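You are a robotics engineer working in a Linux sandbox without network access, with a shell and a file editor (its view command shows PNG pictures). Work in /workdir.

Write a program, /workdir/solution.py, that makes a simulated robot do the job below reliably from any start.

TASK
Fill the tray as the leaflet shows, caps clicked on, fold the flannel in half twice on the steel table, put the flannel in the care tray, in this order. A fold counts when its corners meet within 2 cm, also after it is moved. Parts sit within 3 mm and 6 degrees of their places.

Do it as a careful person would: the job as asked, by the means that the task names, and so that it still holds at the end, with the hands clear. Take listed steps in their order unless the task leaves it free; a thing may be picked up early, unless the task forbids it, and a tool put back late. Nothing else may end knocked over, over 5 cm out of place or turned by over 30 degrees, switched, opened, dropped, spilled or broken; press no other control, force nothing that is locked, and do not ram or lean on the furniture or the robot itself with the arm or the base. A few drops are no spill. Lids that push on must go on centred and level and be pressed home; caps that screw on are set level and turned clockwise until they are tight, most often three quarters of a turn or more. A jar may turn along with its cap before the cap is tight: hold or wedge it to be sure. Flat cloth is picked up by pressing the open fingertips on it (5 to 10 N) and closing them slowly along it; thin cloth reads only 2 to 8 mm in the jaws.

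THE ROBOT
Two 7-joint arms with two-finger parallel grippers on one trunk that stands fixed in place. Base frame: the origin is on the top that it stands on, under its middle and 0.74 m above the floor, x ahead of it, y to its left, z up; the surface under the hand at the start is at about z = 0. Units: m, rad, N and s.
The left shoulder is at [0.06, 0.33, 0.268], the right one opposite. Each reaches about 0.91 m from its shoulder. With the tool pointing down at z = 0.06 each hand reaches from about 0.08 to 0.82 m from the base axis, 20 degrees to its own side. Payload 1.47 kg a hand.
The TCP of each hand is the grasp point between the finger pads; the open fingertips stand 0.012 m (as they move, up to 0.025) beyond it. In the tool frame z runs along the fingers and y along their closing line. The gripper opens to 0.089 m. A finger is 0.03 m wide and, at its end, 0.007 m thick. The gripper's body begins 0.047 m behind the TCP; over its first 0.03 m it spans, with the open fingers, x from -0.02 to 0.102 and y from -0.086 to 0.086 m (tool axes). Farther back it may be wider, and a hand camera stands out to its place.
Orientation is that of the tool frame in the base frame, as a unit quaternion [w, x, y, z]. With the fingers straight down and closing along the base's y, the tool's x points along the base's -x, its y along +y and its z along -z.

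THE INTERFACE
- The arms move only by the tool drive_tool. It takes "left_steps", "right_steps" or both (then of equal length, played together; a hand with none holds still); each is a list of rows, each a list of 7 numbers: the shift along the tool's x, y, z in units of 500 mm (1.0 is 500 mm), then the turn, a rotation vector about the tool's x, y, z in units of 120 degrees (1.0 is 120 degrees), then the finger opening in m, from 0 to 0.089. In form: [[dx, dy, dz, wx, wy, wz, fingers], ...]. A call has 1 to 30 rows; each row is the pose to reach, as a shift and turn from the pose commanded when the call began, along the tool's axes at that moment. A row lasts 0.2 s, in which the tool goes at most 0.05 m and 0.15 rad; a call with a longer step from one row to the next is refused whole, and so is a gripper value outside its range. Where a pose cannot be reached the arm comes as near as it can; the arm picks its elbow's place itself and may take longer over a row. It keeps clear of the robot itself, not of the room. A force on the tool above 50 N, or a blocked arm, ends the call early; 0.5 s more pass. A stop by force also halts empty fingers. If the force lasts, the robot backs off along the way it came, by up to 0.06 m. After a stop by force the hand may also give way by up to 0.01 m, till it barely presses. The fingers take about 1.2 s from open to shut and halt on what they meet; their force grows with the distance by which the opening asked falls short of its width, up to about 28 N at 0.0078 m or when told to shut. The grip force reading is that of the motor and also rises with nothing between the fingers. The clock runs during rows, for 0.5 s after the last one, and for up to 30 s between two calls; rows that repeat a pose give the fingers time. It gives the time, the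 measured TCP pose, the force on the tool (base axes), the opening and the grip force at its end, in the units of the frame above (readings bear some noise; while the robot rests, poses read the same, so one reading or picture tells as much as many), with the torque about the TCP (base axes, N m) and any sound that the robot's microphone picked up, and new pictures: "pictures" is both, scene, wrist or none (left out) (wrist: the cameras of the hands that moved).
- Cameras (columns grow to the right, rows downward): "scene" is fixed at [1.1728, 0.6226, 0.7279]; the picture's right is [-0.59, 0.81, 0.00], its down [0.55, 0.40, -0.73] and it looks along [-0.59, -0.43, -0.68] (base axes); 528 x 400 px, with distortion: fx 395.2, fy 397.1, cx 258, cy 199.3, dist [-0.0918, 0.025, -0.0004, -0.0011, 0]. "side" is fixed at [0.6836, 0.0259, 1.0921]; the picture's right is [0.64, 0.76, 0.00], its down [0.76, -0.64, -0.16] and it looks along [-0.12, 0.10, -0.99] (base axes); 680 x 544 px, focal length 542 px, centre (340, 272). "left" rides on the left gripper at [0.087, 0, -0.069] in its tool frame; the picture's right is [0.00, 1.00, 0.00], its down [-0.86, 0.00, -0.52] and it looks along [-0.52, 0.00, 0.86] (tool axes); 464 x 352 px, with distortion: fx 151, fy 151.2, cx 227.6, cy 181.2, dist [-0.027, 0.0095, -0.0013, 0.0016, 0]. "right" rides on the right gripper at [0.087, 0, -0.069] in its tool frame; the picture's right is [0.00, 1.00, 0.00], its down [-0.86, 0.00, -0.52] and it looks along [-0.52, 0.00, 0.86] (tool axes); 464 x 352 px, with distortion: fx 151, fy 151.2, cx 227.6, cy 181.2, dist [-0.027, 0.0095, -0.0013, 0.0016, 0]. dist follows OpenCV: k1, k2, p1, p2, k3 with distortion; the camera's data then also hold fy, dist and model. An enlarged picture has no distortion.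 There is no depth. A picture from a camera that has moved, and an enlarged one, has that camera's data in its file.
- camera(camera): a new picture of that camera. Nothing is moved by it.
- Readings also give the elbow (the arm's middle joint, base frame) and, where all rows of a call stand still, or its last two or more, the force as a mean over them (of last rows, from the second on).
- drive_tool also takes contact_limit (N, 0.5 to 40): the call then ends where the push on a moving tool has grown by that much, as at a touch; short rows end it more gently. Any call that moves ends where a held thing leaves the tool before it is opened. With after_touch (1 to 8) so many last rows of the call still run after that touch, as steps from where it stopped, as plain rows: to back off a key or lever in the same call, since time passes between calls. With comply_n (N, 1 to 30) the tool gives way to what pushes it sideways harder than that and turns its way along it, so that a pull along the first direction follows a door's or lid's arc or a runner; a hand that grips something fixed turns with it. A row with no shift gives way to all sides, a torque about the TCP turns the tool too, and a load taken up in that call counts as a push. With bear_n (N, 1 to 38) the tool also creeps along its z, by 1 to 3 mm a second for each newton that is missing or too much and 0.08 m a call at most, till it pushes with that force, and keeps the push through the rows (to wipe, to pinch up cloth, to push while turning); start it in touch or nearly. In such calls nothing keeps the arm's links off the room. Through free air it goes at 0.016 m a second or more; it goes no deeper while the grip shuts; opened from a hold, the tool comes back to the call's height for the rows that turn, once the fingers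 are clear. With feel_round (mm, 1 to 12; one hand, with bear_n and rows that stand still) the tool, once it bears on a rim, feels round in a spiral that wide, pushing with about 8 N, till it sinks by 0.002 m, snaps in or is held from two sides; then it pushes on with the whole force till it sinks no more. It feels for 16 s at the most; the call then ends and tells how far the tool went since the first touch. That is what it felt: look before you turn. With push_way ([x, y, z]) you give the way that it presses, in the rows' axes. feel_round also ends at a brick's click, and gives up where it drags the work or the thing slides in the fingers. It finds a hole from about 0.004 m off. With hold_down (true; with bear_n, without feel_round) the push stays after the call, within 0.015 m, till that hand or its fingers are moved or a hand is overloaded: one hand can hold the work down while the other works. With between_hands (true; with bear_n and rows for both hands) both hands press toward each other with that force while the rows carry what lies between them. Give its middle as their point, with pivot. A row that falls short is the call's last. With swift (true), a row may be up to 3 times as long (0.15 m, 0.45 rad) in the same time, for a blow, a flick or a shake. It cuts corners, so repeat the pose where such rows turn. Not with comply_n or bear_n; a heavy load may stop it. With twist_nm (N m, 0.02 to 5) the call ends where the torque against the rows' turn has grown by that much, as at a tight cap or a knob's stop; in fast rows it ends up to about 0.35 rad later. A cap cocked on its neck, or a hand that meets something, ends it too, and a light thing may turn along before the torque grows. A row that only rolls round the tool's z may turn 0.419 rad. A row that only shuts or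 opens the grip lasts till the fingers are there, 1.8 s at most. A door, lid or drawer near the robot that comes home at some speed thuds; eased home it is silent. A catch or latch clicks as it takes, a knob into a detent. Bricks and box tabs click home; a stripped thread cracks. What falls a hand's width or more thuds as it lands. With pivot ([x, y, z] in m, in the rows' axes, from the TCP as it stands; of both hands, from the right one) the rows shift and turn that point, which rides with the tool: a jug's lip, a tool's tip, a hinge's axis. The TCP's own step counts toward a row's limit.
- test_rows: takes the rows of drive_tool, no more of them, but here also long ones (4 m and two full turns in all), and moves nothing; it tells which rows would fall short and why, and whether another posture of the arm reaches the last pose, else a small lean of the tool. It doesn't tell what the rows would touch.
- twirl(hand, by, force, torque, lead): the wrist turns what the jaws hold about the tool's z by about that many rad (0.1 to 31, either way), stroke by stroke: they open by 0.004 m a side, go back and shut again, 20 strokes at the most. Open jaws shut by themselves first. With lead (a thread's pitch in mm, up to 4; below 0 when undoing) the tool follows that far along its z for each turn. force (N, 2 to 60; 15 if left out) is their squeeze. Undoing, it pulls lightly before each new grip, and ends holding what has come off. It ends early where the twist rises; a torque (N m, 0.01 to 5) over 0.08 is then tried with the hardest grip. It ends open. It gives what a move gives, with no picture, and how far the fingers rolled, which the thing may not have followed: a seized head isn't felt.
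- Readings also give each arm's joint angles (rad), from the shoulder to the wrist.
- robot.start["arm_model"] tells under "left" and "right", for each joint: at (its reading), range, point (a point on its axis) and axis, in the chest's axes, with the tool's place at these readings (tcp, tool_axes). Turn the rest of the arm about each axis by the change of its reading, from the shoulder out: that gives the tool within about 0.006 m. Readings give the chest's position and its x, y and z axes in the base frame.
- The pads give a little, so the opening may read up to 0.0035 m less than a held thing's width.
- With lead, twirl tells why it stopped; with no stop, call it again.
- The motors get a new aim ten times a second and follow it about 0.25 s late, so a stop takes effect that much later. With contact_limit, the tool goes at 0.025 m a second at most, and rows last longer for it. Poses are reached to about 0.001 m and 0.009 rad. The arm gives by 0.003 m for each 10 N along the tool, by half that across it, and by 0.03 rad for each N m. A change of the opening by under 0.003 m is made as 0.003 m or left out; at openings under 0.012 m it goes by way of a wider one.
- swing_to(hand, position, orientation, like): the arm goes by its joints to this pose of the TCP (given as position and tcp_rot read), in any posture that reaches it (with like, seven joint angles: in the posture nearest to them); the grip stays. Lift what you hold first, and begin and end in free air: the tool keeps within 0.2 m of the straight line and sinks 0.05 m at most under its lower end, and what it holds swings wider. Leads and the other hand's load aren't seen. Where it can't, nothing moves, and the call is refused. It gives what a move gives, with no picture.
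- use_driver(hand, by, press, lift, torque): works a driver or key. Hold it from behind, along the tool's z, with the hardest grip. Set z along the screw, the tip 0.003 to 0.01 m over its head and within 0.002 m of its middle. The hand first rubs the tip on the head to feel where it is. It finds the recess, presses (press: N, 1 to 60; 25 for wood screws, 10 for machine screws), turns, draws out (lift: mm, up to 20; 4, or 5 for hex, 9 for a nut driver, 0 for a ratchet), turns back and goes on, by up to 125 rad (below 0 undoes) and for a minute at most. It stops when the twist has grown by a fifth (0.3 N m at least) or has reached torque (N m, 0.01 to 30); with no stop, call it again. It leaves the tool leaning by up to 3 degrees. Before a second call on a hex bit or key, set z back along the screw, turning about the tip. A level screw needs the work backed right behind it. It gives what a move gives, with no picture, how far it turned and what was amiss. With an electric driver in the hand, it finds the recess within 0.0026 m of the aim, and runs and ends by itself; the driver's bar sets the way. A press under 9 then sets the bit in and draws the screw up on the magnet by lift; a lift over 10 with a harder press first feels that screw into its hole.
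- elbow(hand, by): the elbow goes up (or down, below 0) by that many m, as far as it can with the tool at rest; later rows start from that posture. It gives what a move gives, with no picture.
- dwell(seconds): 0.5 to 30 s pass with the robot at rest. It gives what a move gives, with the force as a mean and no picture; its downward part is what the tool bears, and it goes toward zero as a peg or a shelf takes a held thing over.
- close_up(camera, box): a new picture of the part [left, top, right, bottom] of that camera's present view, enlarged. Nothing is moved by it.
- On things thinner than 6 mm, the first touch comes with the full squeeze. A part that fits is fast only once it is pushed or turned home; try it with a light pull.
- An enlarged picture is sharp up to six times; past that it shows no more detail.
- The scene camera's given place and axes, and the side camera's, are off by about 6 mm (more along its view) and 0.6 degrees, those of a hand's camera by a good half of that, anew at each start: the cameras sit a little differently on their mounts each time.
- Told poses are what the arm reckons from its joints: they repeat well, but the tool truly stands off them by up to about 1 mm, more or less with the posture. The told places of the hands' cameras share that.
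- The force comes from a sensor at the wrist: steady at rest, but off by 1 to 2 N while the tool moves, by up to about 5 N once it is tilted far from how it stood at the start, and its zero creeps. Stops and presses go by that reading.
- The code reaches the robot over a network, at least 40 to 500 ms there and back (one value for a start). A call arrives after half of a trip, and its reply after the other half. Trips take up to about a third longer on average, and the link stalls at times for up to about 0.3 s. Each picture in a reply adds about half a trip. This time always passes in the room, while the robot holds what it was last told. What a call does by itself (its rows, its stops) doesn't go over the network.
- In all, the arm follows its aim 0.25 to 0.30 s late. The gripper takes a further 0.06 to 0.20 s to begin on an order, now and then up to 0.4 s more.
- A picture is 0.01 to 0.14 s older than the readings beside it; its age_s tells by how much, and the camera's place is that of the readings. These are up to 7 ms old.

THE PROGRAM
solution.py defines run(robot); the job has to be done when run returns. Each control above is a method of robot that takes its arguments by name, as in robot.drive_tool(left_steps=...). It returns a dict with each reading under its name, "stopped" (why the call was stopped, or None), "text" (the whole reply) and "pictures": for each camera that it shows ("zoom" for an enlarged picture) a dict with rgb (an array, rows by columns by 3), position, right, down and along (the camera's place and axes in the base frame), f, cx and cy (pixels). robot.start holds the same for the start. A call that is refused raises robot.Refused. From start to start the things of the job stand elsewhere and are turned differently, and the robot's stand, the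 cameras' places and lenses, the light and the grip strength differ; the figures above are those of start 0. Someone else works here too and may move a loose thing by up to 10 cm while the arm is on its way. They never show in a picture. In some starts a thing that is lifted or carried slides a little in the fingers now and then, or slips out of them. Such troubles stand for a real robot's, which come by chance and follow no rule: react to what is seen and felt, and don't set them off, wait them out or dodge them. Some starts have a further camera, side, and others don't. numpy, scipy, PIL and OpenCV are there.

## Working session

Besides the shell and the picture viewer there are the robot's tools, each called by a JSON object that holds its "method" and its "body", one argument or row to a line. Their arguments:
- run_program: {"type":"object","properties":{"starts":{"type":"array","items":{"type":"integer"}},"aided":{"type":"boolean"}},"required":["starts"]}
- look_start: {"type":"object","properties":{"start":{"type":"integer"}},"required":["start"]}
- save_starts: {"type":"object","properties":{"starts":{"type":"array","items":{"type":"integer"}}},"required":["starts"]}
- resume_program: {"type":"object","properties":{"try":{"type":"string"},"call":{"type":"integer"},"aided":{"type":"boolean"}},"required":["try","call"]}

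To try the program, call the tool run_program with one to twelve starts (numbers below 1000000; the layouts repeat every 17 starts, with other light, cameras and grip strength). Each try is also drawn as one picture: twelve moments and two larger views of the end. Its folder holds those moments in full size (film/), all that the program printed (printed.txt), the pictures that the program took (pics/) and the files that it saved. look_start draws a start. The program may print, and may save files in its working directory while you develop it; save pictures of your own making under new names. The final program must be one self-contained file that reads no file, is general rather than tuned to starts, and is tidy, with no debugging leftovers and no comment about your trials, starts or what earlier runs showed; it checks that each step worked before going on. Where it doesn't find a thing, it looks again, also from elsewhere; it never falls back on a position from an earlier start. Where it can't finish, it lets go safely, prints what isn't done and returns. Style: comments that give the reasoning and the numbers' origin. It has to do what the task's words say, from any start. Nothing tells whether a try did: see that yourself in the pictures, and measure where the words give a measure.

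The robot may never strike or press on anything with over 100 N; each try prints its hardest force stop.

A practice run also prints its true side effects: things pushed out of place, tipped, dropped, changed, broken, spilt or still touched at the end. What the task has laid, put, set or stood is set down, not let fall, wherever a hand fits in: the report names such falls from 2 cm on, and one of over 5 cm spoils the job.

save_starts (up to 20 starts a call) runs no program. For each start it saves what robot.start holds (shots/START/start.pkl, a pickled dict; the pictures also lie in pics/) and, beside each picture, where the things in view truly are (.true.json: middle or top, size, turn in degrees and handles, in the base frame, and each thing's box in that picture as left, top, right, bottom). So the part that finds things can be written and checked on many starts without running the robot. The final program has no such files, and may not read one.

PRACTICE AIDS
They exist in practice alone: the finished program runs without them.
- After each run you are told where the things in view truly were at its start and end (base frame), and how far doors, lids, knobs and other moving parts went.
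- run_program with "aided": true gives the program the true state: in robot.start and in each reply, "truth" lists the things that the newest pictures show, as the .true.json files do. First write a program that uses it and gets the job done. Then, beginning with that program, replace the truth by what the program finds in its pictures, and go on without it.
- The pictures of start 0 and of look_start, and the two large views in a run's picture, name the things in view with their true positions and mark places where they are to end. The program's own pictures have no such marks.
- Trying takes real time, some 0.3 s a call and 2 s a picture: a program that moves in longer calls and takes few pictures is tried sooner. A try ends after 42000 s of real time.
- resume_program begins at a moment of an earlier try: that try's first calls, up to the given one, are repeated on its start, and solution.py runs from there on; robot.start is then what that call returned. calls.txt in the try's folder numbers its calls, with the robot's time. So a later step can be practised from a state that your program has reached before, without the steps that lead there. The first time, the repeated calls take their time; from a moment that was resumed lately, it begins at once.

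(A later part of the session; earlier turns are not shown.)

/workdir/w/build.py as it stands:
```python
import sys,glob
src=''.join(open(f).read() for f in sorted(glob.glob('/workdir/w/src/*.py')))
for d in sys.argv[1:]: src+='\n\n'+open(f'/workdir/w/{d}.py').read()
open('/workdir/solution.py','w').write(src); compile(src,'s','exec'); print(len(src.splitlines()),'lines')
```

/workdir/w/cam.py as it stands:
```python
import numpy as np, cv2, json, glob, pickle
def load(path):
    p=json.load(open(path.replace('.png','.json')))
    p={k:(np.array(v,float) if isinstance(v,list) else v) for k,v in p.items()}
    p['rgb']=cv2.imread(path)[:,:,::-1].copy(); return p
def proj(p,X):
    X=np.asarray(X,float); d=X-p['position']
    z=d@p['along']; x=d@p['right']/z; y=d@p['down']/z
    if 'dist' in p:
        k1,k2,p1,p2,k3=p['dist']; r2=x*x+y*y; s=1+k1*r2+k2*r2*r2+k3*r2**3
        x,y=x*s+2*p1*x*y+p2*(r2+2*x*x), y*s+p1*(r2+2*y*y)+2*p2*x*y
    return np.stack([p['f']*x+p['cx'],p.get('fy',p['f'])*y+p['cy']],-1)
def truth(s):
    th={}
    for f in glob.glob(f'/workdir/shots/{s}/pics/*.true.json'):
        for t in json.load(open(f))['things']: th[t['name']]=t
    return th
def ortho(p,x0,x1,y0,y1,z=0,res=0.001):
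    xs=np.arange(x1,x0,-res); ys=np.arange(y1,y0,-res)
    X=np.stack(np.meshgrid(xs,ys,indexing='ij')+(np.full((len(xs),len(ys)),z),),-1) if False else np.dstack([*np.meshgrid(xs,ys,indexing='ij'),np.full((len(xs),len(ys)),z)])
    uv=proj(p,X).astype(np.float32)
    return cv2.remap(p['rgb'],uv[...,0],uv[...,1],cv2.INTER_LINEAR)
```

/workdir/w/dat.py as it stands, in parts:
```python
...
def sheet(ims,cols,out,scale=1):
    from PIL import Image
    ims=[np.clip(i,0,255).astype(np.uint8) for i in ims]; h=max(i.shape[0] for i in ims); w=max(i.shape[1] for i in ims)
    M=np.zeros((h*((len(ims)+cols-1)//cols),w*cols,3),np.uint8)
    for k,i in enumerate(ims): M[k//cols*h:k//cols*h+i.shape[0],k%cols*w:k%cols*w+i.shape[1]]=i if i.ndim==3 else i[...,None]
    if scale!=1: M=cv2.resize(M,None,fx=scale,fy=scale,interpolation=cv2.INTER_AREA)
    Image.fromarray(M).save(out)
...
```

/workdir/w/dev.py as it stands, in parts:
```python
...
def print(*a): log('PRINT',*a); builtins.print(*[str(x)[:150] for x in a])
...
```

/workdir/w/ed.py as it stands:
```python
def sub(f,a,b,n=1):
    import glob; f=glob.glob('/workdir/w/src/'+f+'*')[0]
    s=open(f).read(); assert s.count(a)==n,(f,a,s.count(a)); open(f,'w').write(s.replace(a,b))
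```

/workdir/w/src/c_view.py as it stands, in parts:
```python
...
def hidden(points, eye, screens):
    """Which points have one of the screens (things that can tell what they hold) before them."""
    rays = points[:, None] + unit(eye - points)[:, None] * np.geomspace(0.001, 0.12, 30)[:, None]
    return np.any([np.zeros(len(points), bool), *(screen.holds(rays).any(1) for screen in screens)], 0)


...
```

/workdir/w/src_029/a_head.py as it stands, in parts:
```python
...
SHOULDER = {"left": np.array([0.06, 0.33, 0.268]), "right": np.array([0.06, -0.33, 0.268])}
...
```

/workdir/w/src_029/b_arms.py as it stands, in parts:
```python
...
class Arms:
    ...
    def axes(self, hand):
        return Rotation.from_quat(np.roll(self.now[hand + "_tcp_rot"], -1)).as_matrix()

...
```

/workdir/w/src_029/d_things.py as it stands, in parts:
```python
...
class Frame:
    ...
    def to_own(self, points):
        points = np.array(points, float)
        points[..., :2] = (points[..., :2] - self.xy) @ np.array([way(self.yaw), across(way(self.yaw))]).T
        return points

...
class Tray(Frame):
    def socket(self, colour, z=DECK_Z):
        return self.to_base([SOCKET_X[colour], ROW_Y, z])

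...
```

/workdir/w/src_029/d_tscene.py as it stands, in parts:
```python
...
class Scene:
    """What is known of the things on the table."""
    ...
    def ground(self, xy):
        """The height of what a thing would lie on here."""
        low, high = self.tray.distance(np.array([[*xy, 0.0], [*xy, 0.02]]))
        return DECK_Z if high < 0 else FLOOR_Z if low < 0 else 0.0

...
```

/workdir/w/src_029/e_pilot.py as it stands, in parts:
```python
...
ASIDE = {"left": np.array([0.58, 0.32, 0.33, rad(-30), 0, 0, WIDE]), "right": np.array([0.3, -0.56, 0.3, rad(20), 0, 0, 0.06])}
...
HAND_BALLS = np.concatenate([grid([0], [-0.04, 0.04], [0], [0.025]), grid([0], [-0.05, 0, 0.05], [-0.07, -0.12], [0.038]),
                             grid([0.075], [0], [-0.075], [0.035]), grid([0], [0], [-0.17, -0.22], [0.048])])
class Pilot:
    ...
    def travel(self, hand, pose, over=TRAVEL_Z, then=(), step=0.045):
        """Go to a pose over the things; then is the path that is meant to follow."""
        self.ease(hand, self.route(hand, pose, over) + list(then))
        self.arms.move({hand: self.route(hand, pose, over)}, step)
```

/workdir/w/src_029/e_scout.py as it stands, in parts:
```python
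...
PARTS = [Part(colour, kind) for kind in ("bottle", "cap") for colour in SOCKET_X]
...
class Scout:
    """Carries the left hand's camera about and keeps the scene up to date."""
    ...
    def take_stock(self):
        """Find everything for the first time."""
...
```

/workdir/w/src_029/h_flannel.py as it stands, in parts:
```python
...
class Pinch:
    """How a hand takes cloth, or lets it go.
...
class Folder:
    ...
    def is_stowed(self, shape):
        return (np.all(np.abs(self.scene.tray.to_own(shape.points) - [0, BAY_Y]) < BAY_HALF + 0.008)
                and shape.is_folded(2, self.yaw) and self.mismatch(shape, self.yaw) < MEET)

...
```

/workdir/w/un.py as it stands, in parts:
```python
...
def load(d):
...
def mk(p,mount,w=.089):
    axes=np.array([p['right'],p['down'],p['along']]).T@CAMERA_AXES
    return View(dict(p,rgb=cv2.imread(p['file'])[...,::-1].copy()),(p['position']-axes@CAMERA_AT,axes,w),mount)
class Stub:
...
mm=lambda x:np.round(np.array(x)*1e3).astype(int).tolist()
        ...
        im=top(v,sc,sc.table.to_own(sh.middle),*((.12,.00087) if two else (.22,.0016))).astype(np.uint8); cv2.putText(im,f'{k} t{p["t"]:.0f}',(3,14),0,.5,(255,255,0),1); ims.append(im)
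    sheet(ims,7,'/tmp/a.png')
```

```bash
cd /workdir; for r in 025 028; do for d in runs/${r}_start*; do echo $d $(grep -h -o "RES.*\|MIS.*" $d/log.txt | sed 's/base.*//; s/RES //; s/\[.first_fold.\]//; s/\[.second_fold.\]/F2/; s/\[.stow.\]/ST/' | grep -v MIS | head -3 | tr '\n' ' '); done; done; grep -n "0.052\|0.042\|0.0705\|0.07 \* aside" w/src_025/h_flannel.py w/src_028pre/h_flannel.py
```

```text
runs/025_start867 STRIP [[16, -7, 9], [-9, -8, 15]] F2 STACK [[-8, -8, 9], [-6, -6, 19], [-14, 0, 29]] max 14 ST STACK [[-7, -4, 16], [-11, 1, 26], [-16, 7, 33]] max 17
runs/025_start868 STRIP [[19, 12, 9], [-1, 1, 16]] F2 STACK [[-2, 2, 5], [-4, 6, 11], [-7, -6, 21]] max 13 ST STACK [[-2, 9, 4], [-3, 15, 10], [-11, 7, 25]] max 15
runs/025_start869 STRIP [[16, -4, 14], [-1, -1, 17]] F2 STACK [[-1, 1, 6], [3, -6, 11], [0, -3, 21]] max 8 ST STACK [[0, 2, 6], [2, -3, 11], [-7, 3, 22]] max 12
runs/025_start870 STRIP [[17, 6, 9], [-7, 4, 17]] F2 STACK [[-8, 6, 5], [-9, 8, 12], [-10, 6, 22]] max 12 ST STACK [[-8, 12, 6], [-11, 15, 12], [-14, 16, 24]] max 21
runs/025_start872 STRIP [[23, -3, 9], [-4, -9, 10]] F2 STACK [[-4, -8, 8], [0, -8, 15], [-7, -4, 25]] max 9 ST STACK [[-3, -7, 6], [-2, -9, 13], [-8, -1, 25]] max 10
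runs/025_start873 STRIP [[18, 3, 7], [0, -3, 17]] F2 STACK [[1, -1, 6], [7, -1, 11], [2, -1, 18]] max 7 ST STACK [[0, 0, 6], [5, -2, 11], [-8, 3, 18]] max 14
runs/025_start875 STRIP [[16, 0, 8], [-7, -11, 13]] F2 STACK [[-6, -9, 5], [-1, -8, 11], [-13, -5, 23]] max 14 ST STACK [[-4, -2, 7], [1, -2, 13], [-10, 1, 22]] max 11
runs/025_start877 STRIP [[13, 1, 10], [1, -1, 12]] F2 STACK [[1, 1, 6], [4, -1, 11], [-4, -1, 19]] max 8 ST STACK [[3, 0, 5], [1, 0, 11], [-6, 1, 17]] max 9
runs/025_start878 STRIP [[18, -2, 9], [-1, -5, 16]] F2 STACK [[0, -3, 6], [-1, -1, 14], [-7, 1, 23]] max 8 ST STACK [[6, -1, 5], [4, 5, 13], [-5, 9, 21]] max 15
runs/025_start880 STRIP [[16, 6, 7], [-2, 2, 20]] F2 STACK [[-3, 6, 5], [4, 4, 10], [-3, -3, 19]] max 10 ST STACK [[-7, 11, 5], [0, 9, 10], [-12, 8, 19]] max 14
runs/025_start882 STRIP [[18, -1, 8], [-1, -6, 15]] F2 STACK [[-1, -3, 6], [4, 0, 11], [-10, 6, 22]] max 15 ST STACK [[6, 0, 5], [13, 9, 8], [-3, 18, 19]] max 20
runs/025_start883 STRIP [[20, 0, 8], [-6, -1, 11]] F2 STACK [[-6, 0, 6], [6, -4, 16], [3, -8, 25]] max 12 ST STACK [[-3, 4, 4], [7, 0, 14], [4, -1, 23]] max 11
runs/028_start699 STRIP [[23, -1, 13], [-1, -6, 17]] F2 STACK [[-1, -4, 6], [7, -7, 10], [4, -4, 21]] max 10 ST STACK [[2, -7, 6], [10, -10, 9], [4, -5, 19]] max 14
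runs/028_start709 STRIP [[18, -6, 13], [-5, -1, 19]] F2 STACK [[-5, 4, 5], [-5, -1, 11], [-6, 7, 22]] max 9 ST STACK [[-10, 11, 5], [-6, 8, 11], [-7, 16, 21]] max 17
runs/028_start712 STRIP [[16, 5, 10], [-7, -3, 21]] F2 STACK [[-7, 1, 5], [4, 1, 9], [2, -1, 22]] max 11 ST STACK [[-4, 3, 5], [2, 3, 10], [-1, 2, 21]] max 6
runs/028_start716 STRIP [[16, 6, 10], [1, -2, 16]] F2 STACK [[0, 0, 6], [-3, 11, 9], [-9, 6, 21]] max 12 ST STACK [[4, 5, 4], [1, 16, 7], [-8, 14, 19]] max 16
runs/028_start726 STRIP [[18, 5, 7], [-6, 6, 17]] F2 STACK [[-6, 9, 7], [9, -4, 10], [5, -8, 23]] max 19 ST STACK [[-9, 11, 5], [6, -2, 9], [1, -4, 22]] max 20
runs/028_start729 STRIP [[16, 6, 10], [-4, -1, 19]] F2 STACK [[-4, 4, 7], [-4, 1, 12], [-8, -1, 23]] max 9 ST STACK [[1, 7, 6], [-3, 5, 12], [-11, 6, 23]] max 13
runs/028_start733 STRIP [[16, 5, 8], [-1, -4, 19]] F2 STACK [[-1, 1, 6], [13, 6, 8], [9, -4, 17]] max 14 ST STACK [[10, -7, 3], [23, 2, 2], [22, -3, 13]] max 23
runs/028_start743 STRIP [[15, 6, 13], [-5, 12, 6]] F2 STACK [[-4, 13, 3], [2, 6, 10], [0, 0, 20]] max 13 ST STACK [[2, 16, 1], [8, 11, 9], [5, 6, 17]] max 16
runs/028_start746 STRIP [[15, 5, 10], [-6, 1, 20]] F2 STACK [[-7, 6, 7], [6, 0, 9], [-9, -2, 22]] max 15 ST STACK [[-11, 13, 6], [2, 5, 9], [-16, 6, 24]] max 18
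runs/028_start750 STRIP [[16, 4, 8], [-3, 1, 12]] F2 STACK [[-3, 3, 6], [-1, -7, 12], [-5, -11, 21]] max 14 ST STACK [[-1, 4, 5], [-2, -3, 13], [-6, -4, 23]] max 10
runs/028_start760 STRIP [[17, 6, 8], [-1, -1, 16]] F2 STACK [[-1, 1, 11], [23, -16, 5], [23, -21, 18]] max 33 ST STACK [[-7, 6, 7], [13, -15, 8], [9, -15, 25]] max 29
runs/028_start763 STRIP [[16, 4, 10], [-1, -4, 17]] F2 STACK [[-1, -2, 6], [-4, 9, 10], [-13, 9, 21]] max 17 ST STACK [[6, 0, 4], [4, 14, 9], [-11, 18, 21]] max 25
w/src_025/h_flannel.py:377:                landings[hand] = Pinch(end + within * unit(other_end - end) - (0.052 if hand == "left" else 0.042) * ahead + askew[hand],
w/src_025/h_flannel.py:402:            pinch = Pinch(start + 0.055 * ahead - 0.07 * aside, yaw, 0.068, ahead, 0.0075)
w/src_028pre/h_flannel.py:391:                landings[hand] = Pinch(end + within * unit(other_end - end) - (0.052 if hand == "left" else 0.042) * ahead + askew[hand],
w/src_028pre/h_flannel.py:416:            pinch = Pinch(start + 0.055 * ahead - 0.07 * aside, yaw, 0.068, ahead, 0.0075)
w/src_028pre/h_flannel.py:419:            landing = Pinch(end - 0.052 * ahead - 0.0705 * aside, yaw, 0.075, -ahead, least=LOOSE)
```

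```bash
cd /workdir/w; python3 - <<'E'
from ed import sub
sub('g_shape','MEET = 0.0205  # the corners have to meet within 2 cm; the pictures tend to read a little more','MEET = 0.017  # the corners have to meet within 2 cm, and one that lies under the others may be 3 mm farther than it looks')
sub('h_fl','(0.052 if hand == "left" else 0.042)','(0.052 if hand == "left" else 0.044)')
sub('h_fl','landing = Pinch(end - 0.052 * ahead - 0.0705 * aside','landing = Pinch(end - 0.051 * ahead - 0.072 * aside')
sub('h_fl','# Both are laid 2 mm inside the long edge','# Both are laid 4 mm inside the long edge')
sub('h_fl','''                if done == 3 and self.is_stowed(shape):
                    return
''','''                if done == 3 and self.is_stowed(shape):
                    return self.pilot.travel("left", ASIDE["left"])
''')
sub('f_tray','''            screened = hidden(''','''            # The right upper arm's housing stands out 0.13 from its shoulder, and would stop the hand as it rises.
            balls = stance.position + HAND_BALLS[:, :3] @ axes.T
            if np.min(np.linalg.norm((balls - SHOULDER["right"])[:, :2], axis=1) - HAND_BALLS[:, 3]) < 0.13:
                continue
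            screened = hidden(''')
sub('f_tray','''            if scene.table.to_own(xy)[1] > 0.09 and scene.leaflet.to_own(xy)[1] < -0.08 and not scene.ground(xy) and room > 0.055:
''','''            clear = scene.leaflet.to_own(xy)[1] < -0.08 and np.linalg.norm(xy - SHOULDER["right"][:2]) > 0.36
            if clear and scene.table.to_own(xy)[1] > 0.09 and not scene.ground(xy) and room > 0.055:
''')
E
cat ../runs/029_start902/printed.txt; head -5 ../runs/029_start902/calls.txt; cat fk.sh; sed -n 1,200p fake.py
```

```text
Setback with the orange cap: its bottle is not under it
Done: the tray is filled and the folded flannel lies in it.
1 1.2 s drive_tool
2 5.8 s drive_tool
3 6.6 s drive_tool
4 11.7 s drive_tool
5 14.7 s drive_tool
# usage: fk.sh PDROP layout...
p=$1; shift; printf "%s\n" "$@" | xargs -P2 -I{} sh -c "OMP_NUM_THREADS=1 timeout 500 python3 /workdir/w/fake.py {} {} $p > /tmp/fk_{}.txt 2>&1"; for k in "$@"; do uniq /tmp/fk_$k.txt | tail -${N:-12} | cut -c1-170; done
"offline tray world: kinematics, crude contact, painter renderer"
import sys,pickle,os,time; sys.path.insert(0,'/workdir/w'); import numpy as np, cv2
from scipy.spatial.transform import Rotation as Rot
from cam import truth,proj
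from dat import lib,NAME
G=lib(); globals().update({k:G[k] for k in 'Part Tray Leaflet Scene UP SIZES SQUARE TRAY_HALF BAY_HALF BAY_Y DECK_Z SEAT_Z FLOOR_Z at_height circle replace hand_points tip_length unit way'.split()})
RGB=dict(red=(170,35,30),orange=(230,110,30),yellow=(220,185,40),blue=(35,75,180),white=(225,222,215))
CLOTH=[]
class Fake:
    class Refused(Exception): pass
    def __init__(s,k,seed=0,pdrop=0):
        s.start=pickle.load(open(f'/workdir/shots/{k}/start.pkl','rb')); T=__import__('plan').full(k); s.now=dict(s.start); s.rng=np.random.default_rng(seed); s.pdrop=pdrop; s.n=0
        s.w=Scene(); s.w.tray=Tray(np.array(T['care tray']['centre'][:2]),np.radians(T['care tray']['yaw'])); L=T['leaflet']; y=np.radians(L['yaw'])
        s.w.leaflet=Leaflet(np.array(L['centre'][:2])-.0965*way(y+np.pi/2),y); s.edge=np.array(T['steel table']['top'][:2])@way(np.radians(135))-.375
        s.parts={}
        for (c,kd),n in NAME.items():
            p=np.array(T[n]['centre'][:2]) if n in T else np.array([.8,.1]); s.parts[f'{c} {kd}']=Part(c,kd,at_height(p,0))
        if os.environ.get('FARP'):
            n,d=os.environ['FARP'].split(':'); p=s.parts[n]; sh=np.array([.06,.33]); s.parts[n]=replace(p,base=at_height(sh+float(d)*way(np.radians(float(os.environ.get('AZ',5)))),0))
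        if os.environ.get('LIE'):
            p=s.parts[n]; ax=at_height(way(np.radians(float(os.environ['LIE']))),0); s.parts[n]=replace(p,axis=ax,base=p.base+p.radius*UP-p.height/2*ax)
        s.heap=np.array(T['flannel']['own_corners']); m=s.heap.mean(0); s.heap=np.r_[s.heap,circle(m*[1,1,0],.07)[0]]; s.held=None; s.snapped=set(); s.mount=s.rng.normal(0,.003,3); s.moved=False; s.drops=0; s.warned=0
    def fk(s,h,q):
        m=s.start['arm_model'][h]; R=np.eye(3); t=np.array([0,0,.268]); P=[];A=[]
        for p,a,d in zip(np.array(m['point']),np.array(m['axis']),np.asarray(q)-m['at']):
            P.append(R@p+t); A.append(R@a); Q=cv2.Rodrigues(a/np.linalg.norm(a)*d)[0]; t=t+R@(p-Q@p); R=R@Q
        return R@m['tcp']+t, R@np.array(m['tool_axes']).T, np.array(P), np.array(A)
    def R(s,h): return Rot.from_quat(np.roll(s.now[h+'_tcp_rot'],-1)).as_matrix()
    def floor(s,p):
        seat=s.w.seat(p); off=np.linalg.norm((p.base-seat.base)[:2])
        if p.upright and off<.0013: return seat.base[2]
        if p.upright and off<.012: return DECK_Z if p.kind=='bottle' else SEAT_Z+SIZES[p.colour][1]
        return s.w.ground(p.middle[:2])
    def low(s,p): return min(p.base[2],p.top[2])-p.radius*np.sqrt(max(0,1-p.axis[2]**2))*(not p.upright)
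    def settle(s,n,axis=None):
        p=s.parts[n]; a=p.axis if axis is None else axis; a=UP*np.sign(a[2]) if abs(a[2])>.9 else unit(a*[1,1,0]); f=s.floor(p)
        if axis is None and s.low(p)-f>.02: print('   FALL',n,round(s.low(p)-f,3))
        xy=s.w.seat(p).base[:2] if f==s.w.seat(p).base[2] else p.middle[:2]
        s.parts[n]=replace(p,axis=a,base=at_height(xy,f+(p.height/2 if a[2] else p.radius))-p.height/2*a); s.held=None
    def place(s,p,R):
        if s.held: n,b,a=s.held; s.parts[n]=replace(s.parts[n],base=p+R@b,axis=R@a)
    def touch(s,p,R,w):
        if s.held and s.low(s.parts[s.held[0]])<s.floor(s.parts[s.held[0]]): return 'held'
        H=p+hand_points(w)@R.T
        if H[:,2].min()<-.0005: return 'table'
        if s.w.tray.distance(H).min()<-.002: return 'tray'
        for n,q in s.parts.items():
            if (not s.held or n!=s.held[0]) and np.linalg.norm(q.middle-p)<.2 and q.distance(H).min()<-.0015 and (q.holds(H).any() or q.kind=='cap'): return n
    def drive_tool(s,**kw):
        stop=None; heard=''
        for h in('left','right'):
            rows=kw.get(h+'_steps')
            if not rows: continue
            assert len(rows)<=30; p0=np.array(s.now[h+'_position']); R0=s.R(h); q=np.array(s.now[h+'_joint angles']); pp,Rp=p0,R0; w=s.now[h+'_width']; n=len(rows)
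            for r in rows:
                r=np.array(r); p=p0+R0@r[:3]*.5; R=R0@Rot.from_rotvec(r[3:6]*np.radians(120)).as_matrix(); assert np.linalg.norm(p-pp)<.0501 and Rot.from_matrix(R@Rp.T).magnitude()<.151 and 0<=r[6]<=.089,(r,p-pp)
                if h=='left':
                    if s.held and r[6]>w+.002: s.settle(s.held[0])
                    if not s.held and r[6]<w:
                        for nm,t in s.parts.items():
                            c=(np.linspace(t.base,t.top,15)-p)@R; k=(abs(c[:,0])<.017)&(abs(c[:,1])<w/2)&(c[:,2]<.025+(t.radius if not t.upright else 0))&(c[:,2]>-.01)
                            if k.any() and r[6]<2*t.radius<w: s.held=(nm,(t.base-p)@R*[1,0,1]+s.rng.normal(0,.0007,3)*[1,0,1],unit(t.axis@R*[1,0,1]))
                    w=2*s.parts[s.held[0]].radius-.001 if s.held else r[6]
                    if not s.held and kw.get('contact_limit')==8:
                        for nm,t in s.parts.items():
                            if np.linalg.norm((t.middle-pp-.025*R[:,2])[:2])<.012 and t.distance(pp+.025*R[:,2])<.005: s.parts[nm]=t.moved((p-pp)*[1,1,0])
                    if 'feel_round' in kw and s.held:
                        t=s.parts[s.held[0]]; d=(s.w.seat(t).base-t.base)*[1,1,0]
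                        if np.linalg.norm(d)<.005: p=p0=p+d
                    for f in np.linspace(0,1,int(np.linalg.norm(p-pp)/.0005)+2)[1:] if 'contact_limit' in kw else [1]:
                        x=pp+f*(p-pp); s.place(x,R); t=s.touch(x,R,w)
                        if t and 'contact_limit' in kw and (p-pp)[2]<-1e-5:
                            stop='touch'; p=x
                            if 'cap' in t and kw['contact_limit']>25 and t not in s.snapped: heard='snap'; s.snapped.add(t)
                            elif t!='held' and 'cap' not in t: print('   touched',t)
                            break
                        elif t and (p-pp)[2]<=1e-5 and kw.get('contact_limit')!=8 and np.linalg.norm(p-pp)>1e-4: print('   BUMP',t,round(s.now['t']))
                    if s.held and p[2]>.085 and s.rng.random()<s.pdrop and s.drops<3:
                        nm=s.held[0]; t=s.parts[nm]; s.drops+=1
                        for _ in range(99):
                            xy=t.middle[:2]+s.rng.normal(0,.03+_*.002,2); ring=circle(at_height(xy,.02),t.height/2+.003 if t.kind=='bottle' else t.radius+.004)[0]
                            if s.w.tray.distance(ring).min()>0 and xy@way(np.radians(135))>s.edge+.04 and s.w.leaflet.distance(ring).min()>.02 and min(o.distance(ring).min() for m,o in s.parts.items() if m!=nm)>0: break
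                        s.parts[nm]=replace(t,base=at_height(xy,.1)); a=at_height(way(s.rng.uniform(0,7)),0) if t.kind=='bottle' or s.rng.random()<.4 else UP*s.rng.choice([-1,1])
                        s.settle(nm,a); heard='thud'; w=r[6]; print('   DROP',nm,s.parts[nm].middle.round(3),a.round(1))
                else: w=r[6]
                if r[6]==0 and CLOTH: w=.012
                pp,Rp=p,R
                for _ in range(2):
                    x,Rc,P,A=s.fk(h,q); J=np.vstack([np.cross(A,x-P).T,A.T]); q=q+J.T@np.linalg.solve(J@J.T+1e-4*np.eye(6),np.r_[p-x,Rot.from_matrix(R@Rc.T).as_rotvec()])
                if (np.abs(q[[0,1,2,4,6]])>[3.05,2.03,3.05,3.05,3.05]).any() or q[3]<.1 or q[5]<.1 or P[3][2]<.14: 
                    if s.now['t']>s.warned: print('   LIMIT',h,q.round(1),round(s.now['t']),p0.round(2),p.round(2),R[:,2].round(1),[f.name for f in __import__('traceback').extract_stack()][-7:-2]); s.warned=s.now['t']+5
                if stop: break
            s.now.update({h+'_position':p.tolist(),h+'_tcp_rot':np.roll(Rot.from_matrix(R).as_quat(),1).tolist(),h+'_width':w,h+'_joint angles':q.tolist()})
        s.now['t']+=.2*n+.7; s.now['stopped']=stop; return dict(s.now,heard=heard,text='')
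    def swing_to(s,hand,position,orientation,like): s.now[hand+'_joint angles']=like; s.now['t']+=2; s.now['stopped']=None; return dict(s.now)
    def pic(s,h):
        R=s.R(h); c=dict(s.start['pictures'][h]); c.update(position=s.now[h+'_position']+R@np.array([.087,0,-.069]),right=R[:,1],down=R@np.array([-.8557,0,-.5174]),along=R@np.array([-.5174,0,.8557])); return c
    def render(s,c):
        t=dict(c,position=c['position']+s.R('left')@s.mount); eye=t['position']; im=np.zeros((704,928,3),np.uint8); im[:]=(130,115,90); tr=s.w.tray
        def poly(P,col,hull=False):
            P=np.array(P)
            if not hull: P=np.concatenate([np.linspace(a,b,40) for a,b in zip(P,np.roll(P,-1,0))])
            z=(P-eye)@t['along']; P=P+np.maximum(.25*np.linalg.norm(P-eye,axis=1)-z,0)[:,None]*t['along']; uv=(np.clip(proj(t,P)*2+.5,-2e4,2e4)*16).astype(np.int32)
            cv2.fillPoly(im,[cv2.convexHull(uv) if hull else uv],tuple(map(float,col)),cv2.LINE_8,4)
        poly(G['Frame'](s.edge*way(np.radians(135)),np.radians(45)).to_base([[-.3,0,0],[1.1,0,0],[1.1,.75,0],[-.3,.75,0]]),(110,112,115))
        poly(s.w.leaflet.face(SQUARE[:,0]*.21,(SQUARE[:,1]>0)*.297),(215,200,175))
        box=lambda h,y,z:tr.to_base(at_height(SQUARE*h+[0,y],z)); poly(np.r_[box(TRAY_HALF,0,0),box(TRAY_HALF,0,DECK_Z)],(30,45,28),True); poly(box(TRAY_HALF,0,DECK_Z),(75,100,65)); poly(box(BAY_HALF,BAY_Y,DECK_Z),(45,65,40))
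        for cl,z in SIZES.items(): poly(circle(tr.socket(cl),z[0]+.0041)[0],RGB[cl],True); poly(circle(tr.socket(cl),z[0]+.0008)[0],(20,28,18),True)
        segs=[]; poly(s.heap,(45,135,130),True)
        for p in s.parts.values():
            rims=p.rims.copy(); rims[0,0]=p.radius
            if p.upright and p.kind=='bottle' and np.linalg.norm((p.base-s.w.seat(p).base)[:2])<.003: rims[:,1]=np.maximum(rims[:,1],DECK_Z-p.base[2])
            L=[]
            for i,((r0,z0),(r1,z1)) in enumerate(zip(rims,rims[1:])):
                white=p.kind=='bottle' and (z0>=SIZES[p.colour][3]-.0004 or (i==1 and p.colour!='white')); col=np.array(RGB['white' if white else p.colour])*(.72 if abs(r0-r1)<.0005 else 1)
                L.append((np.r_[circle(p.base+z0*p.axis,r0,p.axis)[0],circle(p.base+z1*p.axis,r1,p.axis)[0]],col,(z0+z1)/2))
            e=(eye-p.base)@p.axis; L.sort(key=lambda l:-abs(l[2]-e))
            if e>p.height: L.append((circle(p.top,rims[-1,0],p.axis)[0],RGB[p.colour] if p.kind=='cap' else (190,190,185),0))
            if e<0: L.append((circle(p.base,p.radius,p.axis)[0],RGB[p.colour],0)); L+=[(circle(p.base,p.rims[0,0],p.axis)[0],np.array(RGB[p.colour])*.65,0)]*(p.kind=='cap')
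            segs.append((np.linalg.norm(p.middle-eye),L))
        for _,L in sorted(segs,key=lambda x:-x[0]):
            for P,col,_ in L: poly(P,col,True)
        im=cv2.GaussianBlur(cv2.resize(im,(464,352),interpolation=cv2.INTER_AREA).astype(np.float32),(0,0),.7)+s.rng.normal(0,2,(352,464,3)); s.n+=1; s.now['t']+=.3
        c['rgb']=np.clip(im,0,255).astype(np.uint8); s.last=c['rgb']; return c
    def camera(s,camera): return dict(text='',pictures={camera:s.render(s.pic(camera))})
    def close_up(s,camera,box):
        c=s.pic(camera); k=464/(box[2]-box[0]); c.pop('dist'); c.pop('fy'); c.update(f=c['f']*k,cx=(c['cx']-box[0])*k,cy=(c['cy']-box[1])*k); return dict(text='',pictures={'zoom':s.render(c)})
def trace(r):
    F=G['Filler']; ch=F.check_hold
    def check(s,*a):
        h0=s.carried(); v=ch(s,*a); h=s.carried(); t=r.parts[str(h)]; r.ims.append(r.last)
        print(round(r.now['t']),h,'before',(h0.base-t.base)*1e3,'after',(h.base-t.base)*1e3,np.degrees(h.axis-t.axis),'tray',(s.scene.tray.socket(h.colour)-r.w.tray.socket(h.colour))[:2]*1e3); return v
    r.ims=[]; S=G['Scout']; rec=S.recognise; sd=F.set_down
    def recog(s,part,views,reach,*a,**k):
        o=rec(s,part,views,reach,*a,**k); part=part[0]; t=r.parts[str(part)]
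        if r.drops and (o is None or len(views)>1): print('  rec',len(views),part,'true',t.axis.round(1),'guess',part.axis.round(1),(part.middle-t.middle)*1e3,'->',o and (o.axis.round(1),(o.middle-t.middle)*1e3)); r.ims.append(r.last)
        return o
    def setd(s): sd(s); print('  set down, pitch',np.degrees(s.arms.pose('left')[4]).round())
    ch_=F.choose
    def choose(s,part,*a,**k):
        st=ch_(s,part,*a,**k)
        if st.room<-.003:
            H=st.position+hand_points(st.opening)@G['tool_axes'](st.yaw,st.pitch).T; print('  room',np.degrees([st.yaw,st.pitch]),st.room,'z',H[:,2].min(),'tray',s.scene.tray.distance(H).min(),'leaf',s.scene.leaflet.distance(H).min(),{str(o):o.distance(H).min().round(3) for o in s.scene.others(part) if o.distance(H).min()<.01})
        return st
    so=S.sort_out
    def sort(s,v):
        so(s,v)
        for n,t in r.parts.items():
            if n not in map(str,s.scene.placed) and (n not in s.scene.loose or np.linalg.norm(s.scene.loose[n].middle-t.middle)>.02): print('  sort: missed',n,t.middle.round(2),n in s.scene.loose,[round(float(q),2) for q,o in s.options if str(o)==n and np.linalg.norm(o.middle-t.middle)<.02 and q>0][:5],sorted([round(float(q),2) for q,o in s.options if str(o)==n])[-3:]); r.ims+=[x.rgb for x in v[:9:3]]
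    S.sort_out=sort; F.choose=choose; S.recognise=recog; F.set_down=setd
def cloth(r,skip):
    F=G['Folder']; fs=F.fold_and_stow
    def after(name,lo,hi):
        f=getattr(F,name)
        def g(s,sh,*a):
            o=f(s,sh,*a); s.covered=None; print(name,o,round(r.now['t']),s.scene.table.to_own(s.site().xy).round(2),np.round(r.now['left_joint angles'],1),np.round(r.now['right_joint angles'],1))
            r.heap=s.site().to_base(at_height(np.where(SQUARE>0,hi,lo),.008)) if lo else r.w.tray.to_base(at_height(SQUARE*.075+[0,.03],.014))
            return o
        setattr(F,name,g)
    after('spread',[-.15,-.17],[.15,.13]); after('peel',[-.1,-.17],[.1,.13]); after('first_fold',[-.15,-.175],[.15,-.025]); after('second_fold',[-.17,-.175],[-.02,-.025]); after('stow',None,None)
    def run(s): CLOTH.append(1); fs(s)
    F.fold_and_stow=run; ps=F.plan_stow; gp=F.gap; gaps=[]
    def gap(s,p): gaps.append(gp(s,p)); return gaps[-1]
    F.gap=gap; hv=F.hover
    def hover(s,*a): print('   gaps',np.round(np.array(gaps[-4:])*1e3),[round(np.degrees(p.yaw-s.scene.table.yaw)) for p in a[0].values()]); gaps.clear(); hv(s,*a)
    F.hover=hover
    def plan(s,*a): o=ps(s,*a); o and len(gaps)>3 and r.now['left_position'][2]<.14 and print('   stow yaws',np.degrees(np.array([o[0].yaw,o[2].yaw])-s.scene.table.yaw).round()); return o
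    F.plan_stow=plan
    def fill(s):
        s.scene.placed=list(G['PARTS']); s.scene.loose={}; r.parts={n:r.w.seat(p) for n,p in r.parts.items()}
    if skip: G['Filler'].fill=fill
if __name__=='__main__':
    r=Fake(int(sys.argv[1]),int(sys.argv[2]),float(sys.argv[3])); t=time.time(); len(sys.argv)>4 and trace(r); cloth(r,float(sys.argv[3])<0); G['run'](r); len(sys.argv)>4 and __import__('dat').sheet(r.ims[:12],4,'/workdir/w/m1.png',.8); cv2.imwrite('/workdir/w/m2.png',r.last[...,::-1])
    print('END',sys.argv[1:],'robot s',round(r.now['t']),'pics',r.n,'real',round(time.time()-t),'off',[n for n,p in r.parts.items() if np.linalg.norm(p.base-r.w.seat(p).base)>.002],'snapped',len(r.snapped))
```

```bash
cd /workdir/w; python3 build.py; N=3 bash fk.sh 0.06 0 4 6 11; python3 - <<'E'
from un import *
d='/workdir/runs/029_start902'; P=load(d)
for p in P:
    if 100<p['t']<420 and p['kind']=='zoom': 
        v=mk(p,np.zeros(6)); print(p['n'],round(p['t']),mm(v.tool[0]),end=' | ')
E
```

```text
2178 lines
stow True 730 [0.24 0.2 ] [ 0.1 -0.   0.1  2.5 -0.1  0.6 -0.6] [ 0.2 -0.7 -0.7  2.3 -0.5  1.5 -0.6]
Done: the tray is filled and the folded flannel lies in it.
END ['0', '0', '0.06'] robot s 743 pics 154 real 153 off [] snapped 5
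stow True 801 [0.24 0.2 ] [ 0.3  0.  -0.   2.4 -0.2  0.7 -0.4] [ 0.3 -0.8 -0.7  2.3 -0.5  1.5 -0.6]
Done: the tray is filled and the folded flannel lies in it.
END ['4', '4', '0.06'] robot s 814 pics 173 real 194 off [] snapped 5
stow True 798 [0.24 0.2 ] [-0.3  0.   0.5  2.4 -0.2  0.7 -0.4] [ 0.3 -0.7 -0.7  2.3 -0.5  1.5 -0.6]
Done: the tray is filled and the folded flannel lies in it.
END ['6', '6', '0.06'] robot s 811 pics 157 real 150 off [] snapped 5
stow True 795 [0.24 0.21] [-0.3 -0.   0.4  2.5 -0.1  0.6 -0.6] [ 0.2 -0.7 -0.7  2.3 -0.5  1.5 -0.6]
Done: the tray is filled and the folded flannel lies in it.
END ['11', '11', '0.06'] robot s 808 pics 161 real 159 off [] snapped 5
71 104 [408, 366, 155] | 74 107 [744, 342, 126] | 76 111 [743, 344, 59] | 80 118 [446, 396, 114] | 89 127 [447, 398, 156] | 91 130 [683, 411, 124] | 94 134 [682, 412, 57] | 97 140 [487, 429, 113] | 104 147 [488, 428, 113] | 112 156 [488, 428, 156] | 114 160 [779, 289, 123] | 117 164 [778, 291, 59] | 120 170 [521, 455, 113] | 127 177 [521, 456, 115] | 135 187 [523, 455, 156] | 137 190 [608, 138, 100] | 140 194 [609, 140, 30] | 143 202 [372, 339, 137] | 152 211 [373, 339, 156] | 160 223 [575, 64, 103] | 162 228 [574, 68, 30] | 166 235 [408, 367, 128] | 174 243 [409, 367, 156] | 182 255 [476, 61, 102] | 184 260 [475, 65, 27] | 187 267 [450, 399, 111] | 195 274 [450, 400, 155] | 203 288 [396, 66, 100] | 205 292 [395, 67, 30] | 209 300 [487, 428, 134] | 215 307 [489, 429, 135] | 221 314 [489, 429, 135] | 230 324 [490, 429, 156] | 238 336 [525, 458, 101] | 240 339 [528, 461, 65] | 244 345 [524, 456, 145] | 245 346 [524, 456, 146] | 247 348 [567, 400, 146] | 249 350 [528, 458, 133] | 256 358 [531, 459, 165] | 258 362 [673, 527, 53] | 267 374 [374, -45, 358] | 268 374 [374, -45, 358] | 271 377 [532,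 204, 358] | 272 377 [532, 204, 358] | 275 380 [518, 495, 358] | 276 380 [518, 495, 358] | 278 387 [518, 378, 156] | 280 389 [595, 424, 156] | 282 391 [703, 530, 156] | 284 393 [553, 558, 155] | 287 404 [675, 524, 125] | 289 408 [675, 522, 58] | 292 415 [524, 455, 112] | 
```

```bash
cd /workdir/w; python3 - <<'E'
from un import *
d='/workdir/runs/029_start902'; P=load(d)
ims=[]
for p in P:
    if p['n'] in (120,127,135,238,240,244,245,247,249,256,258,278,282,287,292):
        im=cv2.imread(p['file'])[...,::-1].copy(); cv2.putText(im,f"{p['n']} t{p['t']:.0f}",(3,14),0,.5,(255,255,0),1); ims.append(cv2.resize(im,(348,264)))
sheet(ims,5,'/tmp/a.png')
E
```

```text
(no output)
```

View /tmp/a.png

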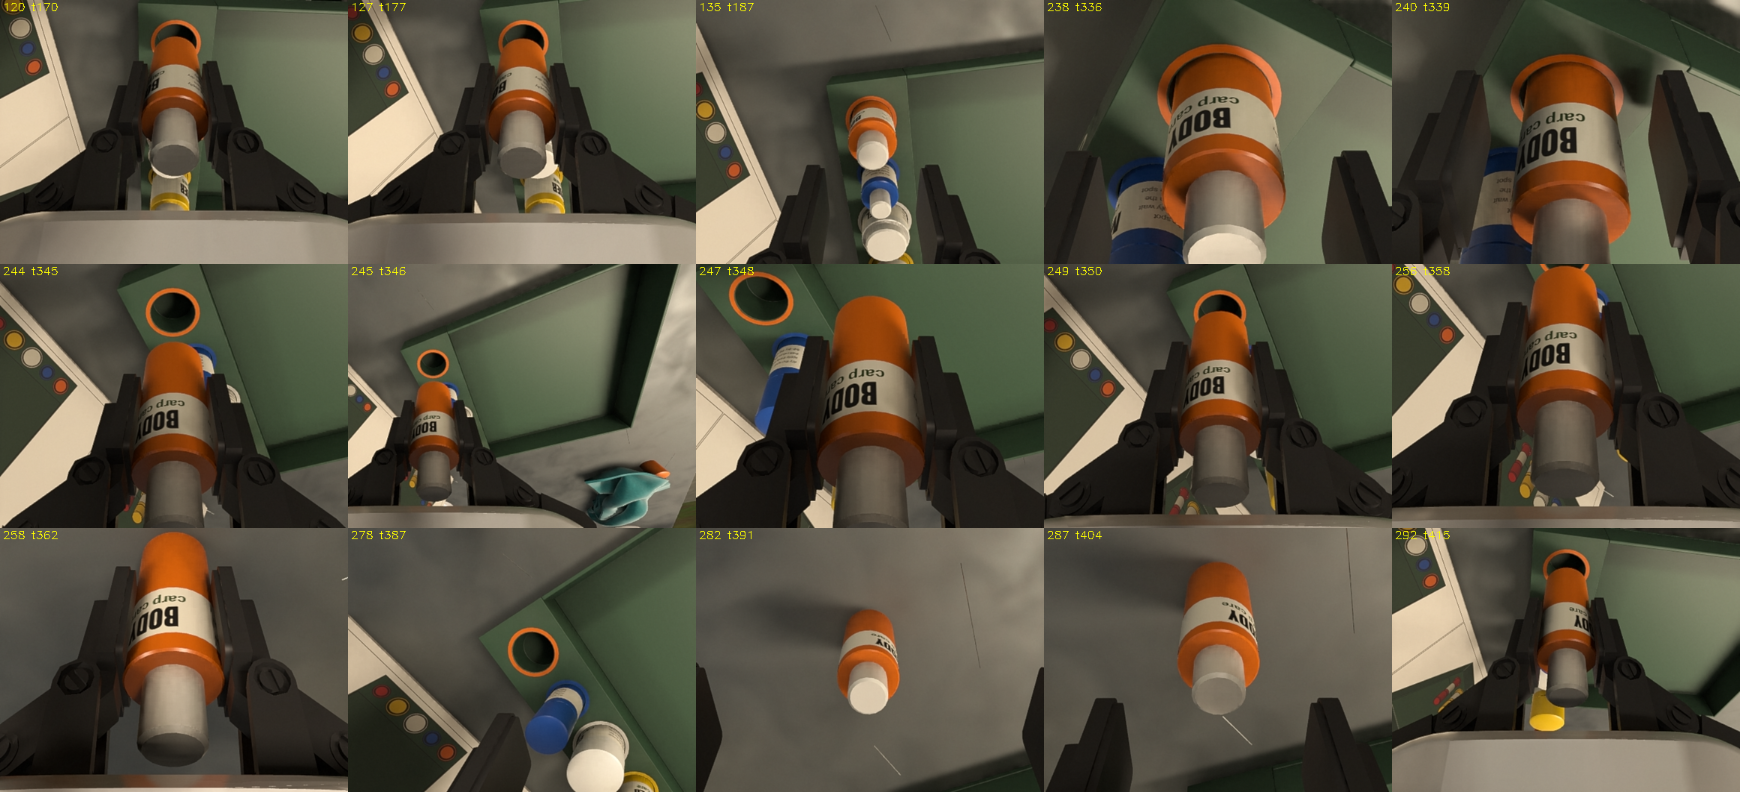

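```bash
cd /workdir/w; python3 - <<'E'
from ed import sub
sub('d_tscene','''            # Only what has fallen can be in the tray without having been placed.
            if len(axes) == 1 and self.ground(xy):
                continue
''','''            # Only what has fallen can be in the tray without having been placed.  A ring would pass for a cap.
            on_ring = part.kind == "cap" and np.linalg.norm(xy - self.tray.socket(part.colour)[:2]) < 0.03
            if on_ring or len(axes) == 1 and self.ground(xy):
                continue
''')
E
python3 build.py; python3 - <<'E'
from un import *
from multiprocessing import Pool
def job(d):
    P=load(d); sc=Scene(); e=Stub(P); so=Scout(None,e,sc,e); so.take_stock()
    out=[]
    for p in PARTS:
        q=sc.loose.get(str(p))
        s=max([o for o,g in so.options if g is q],default=0)
        if q is None or s<.3 or not q.upright: out.append((str(p),q and mm(q.middle),q and q.axis.round(1).tolist(),round(float(s),2)))
    return d[-3:],int(d[-3:])%17,out
for r in Pool(2).imap(job,sorted(glob.glob('/workdir/runs/029_start*'))): print(r)
E
```

```text
2179 lines
('896', 12, [])
('897', 13, [])
('898', 14, [])
('899', 15, [('blue bottle', [480, 486, 36], [0.0, 0.0, 1.0], 0.25)])
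('900', 16, [])
('901', 0, [('blue bottle', [578, 206, 71], [0.0, 0.0, 1.0], 0.24)])
('902', 1, [('orange cap', [402, -66, 13], [0.0, 0.0, 1.0], 0.24)])
('903', 2, [])
('904', 3, [('blue bottle', [576, 204, 71], [0.0, 0.0, 1.0], 0.3)])
('905', 4, [])
('906', 5, [('blue cap', [418, -92, 12], [0.0, 0.0, 1.0], 0.3)])
('907', 6, [])
```

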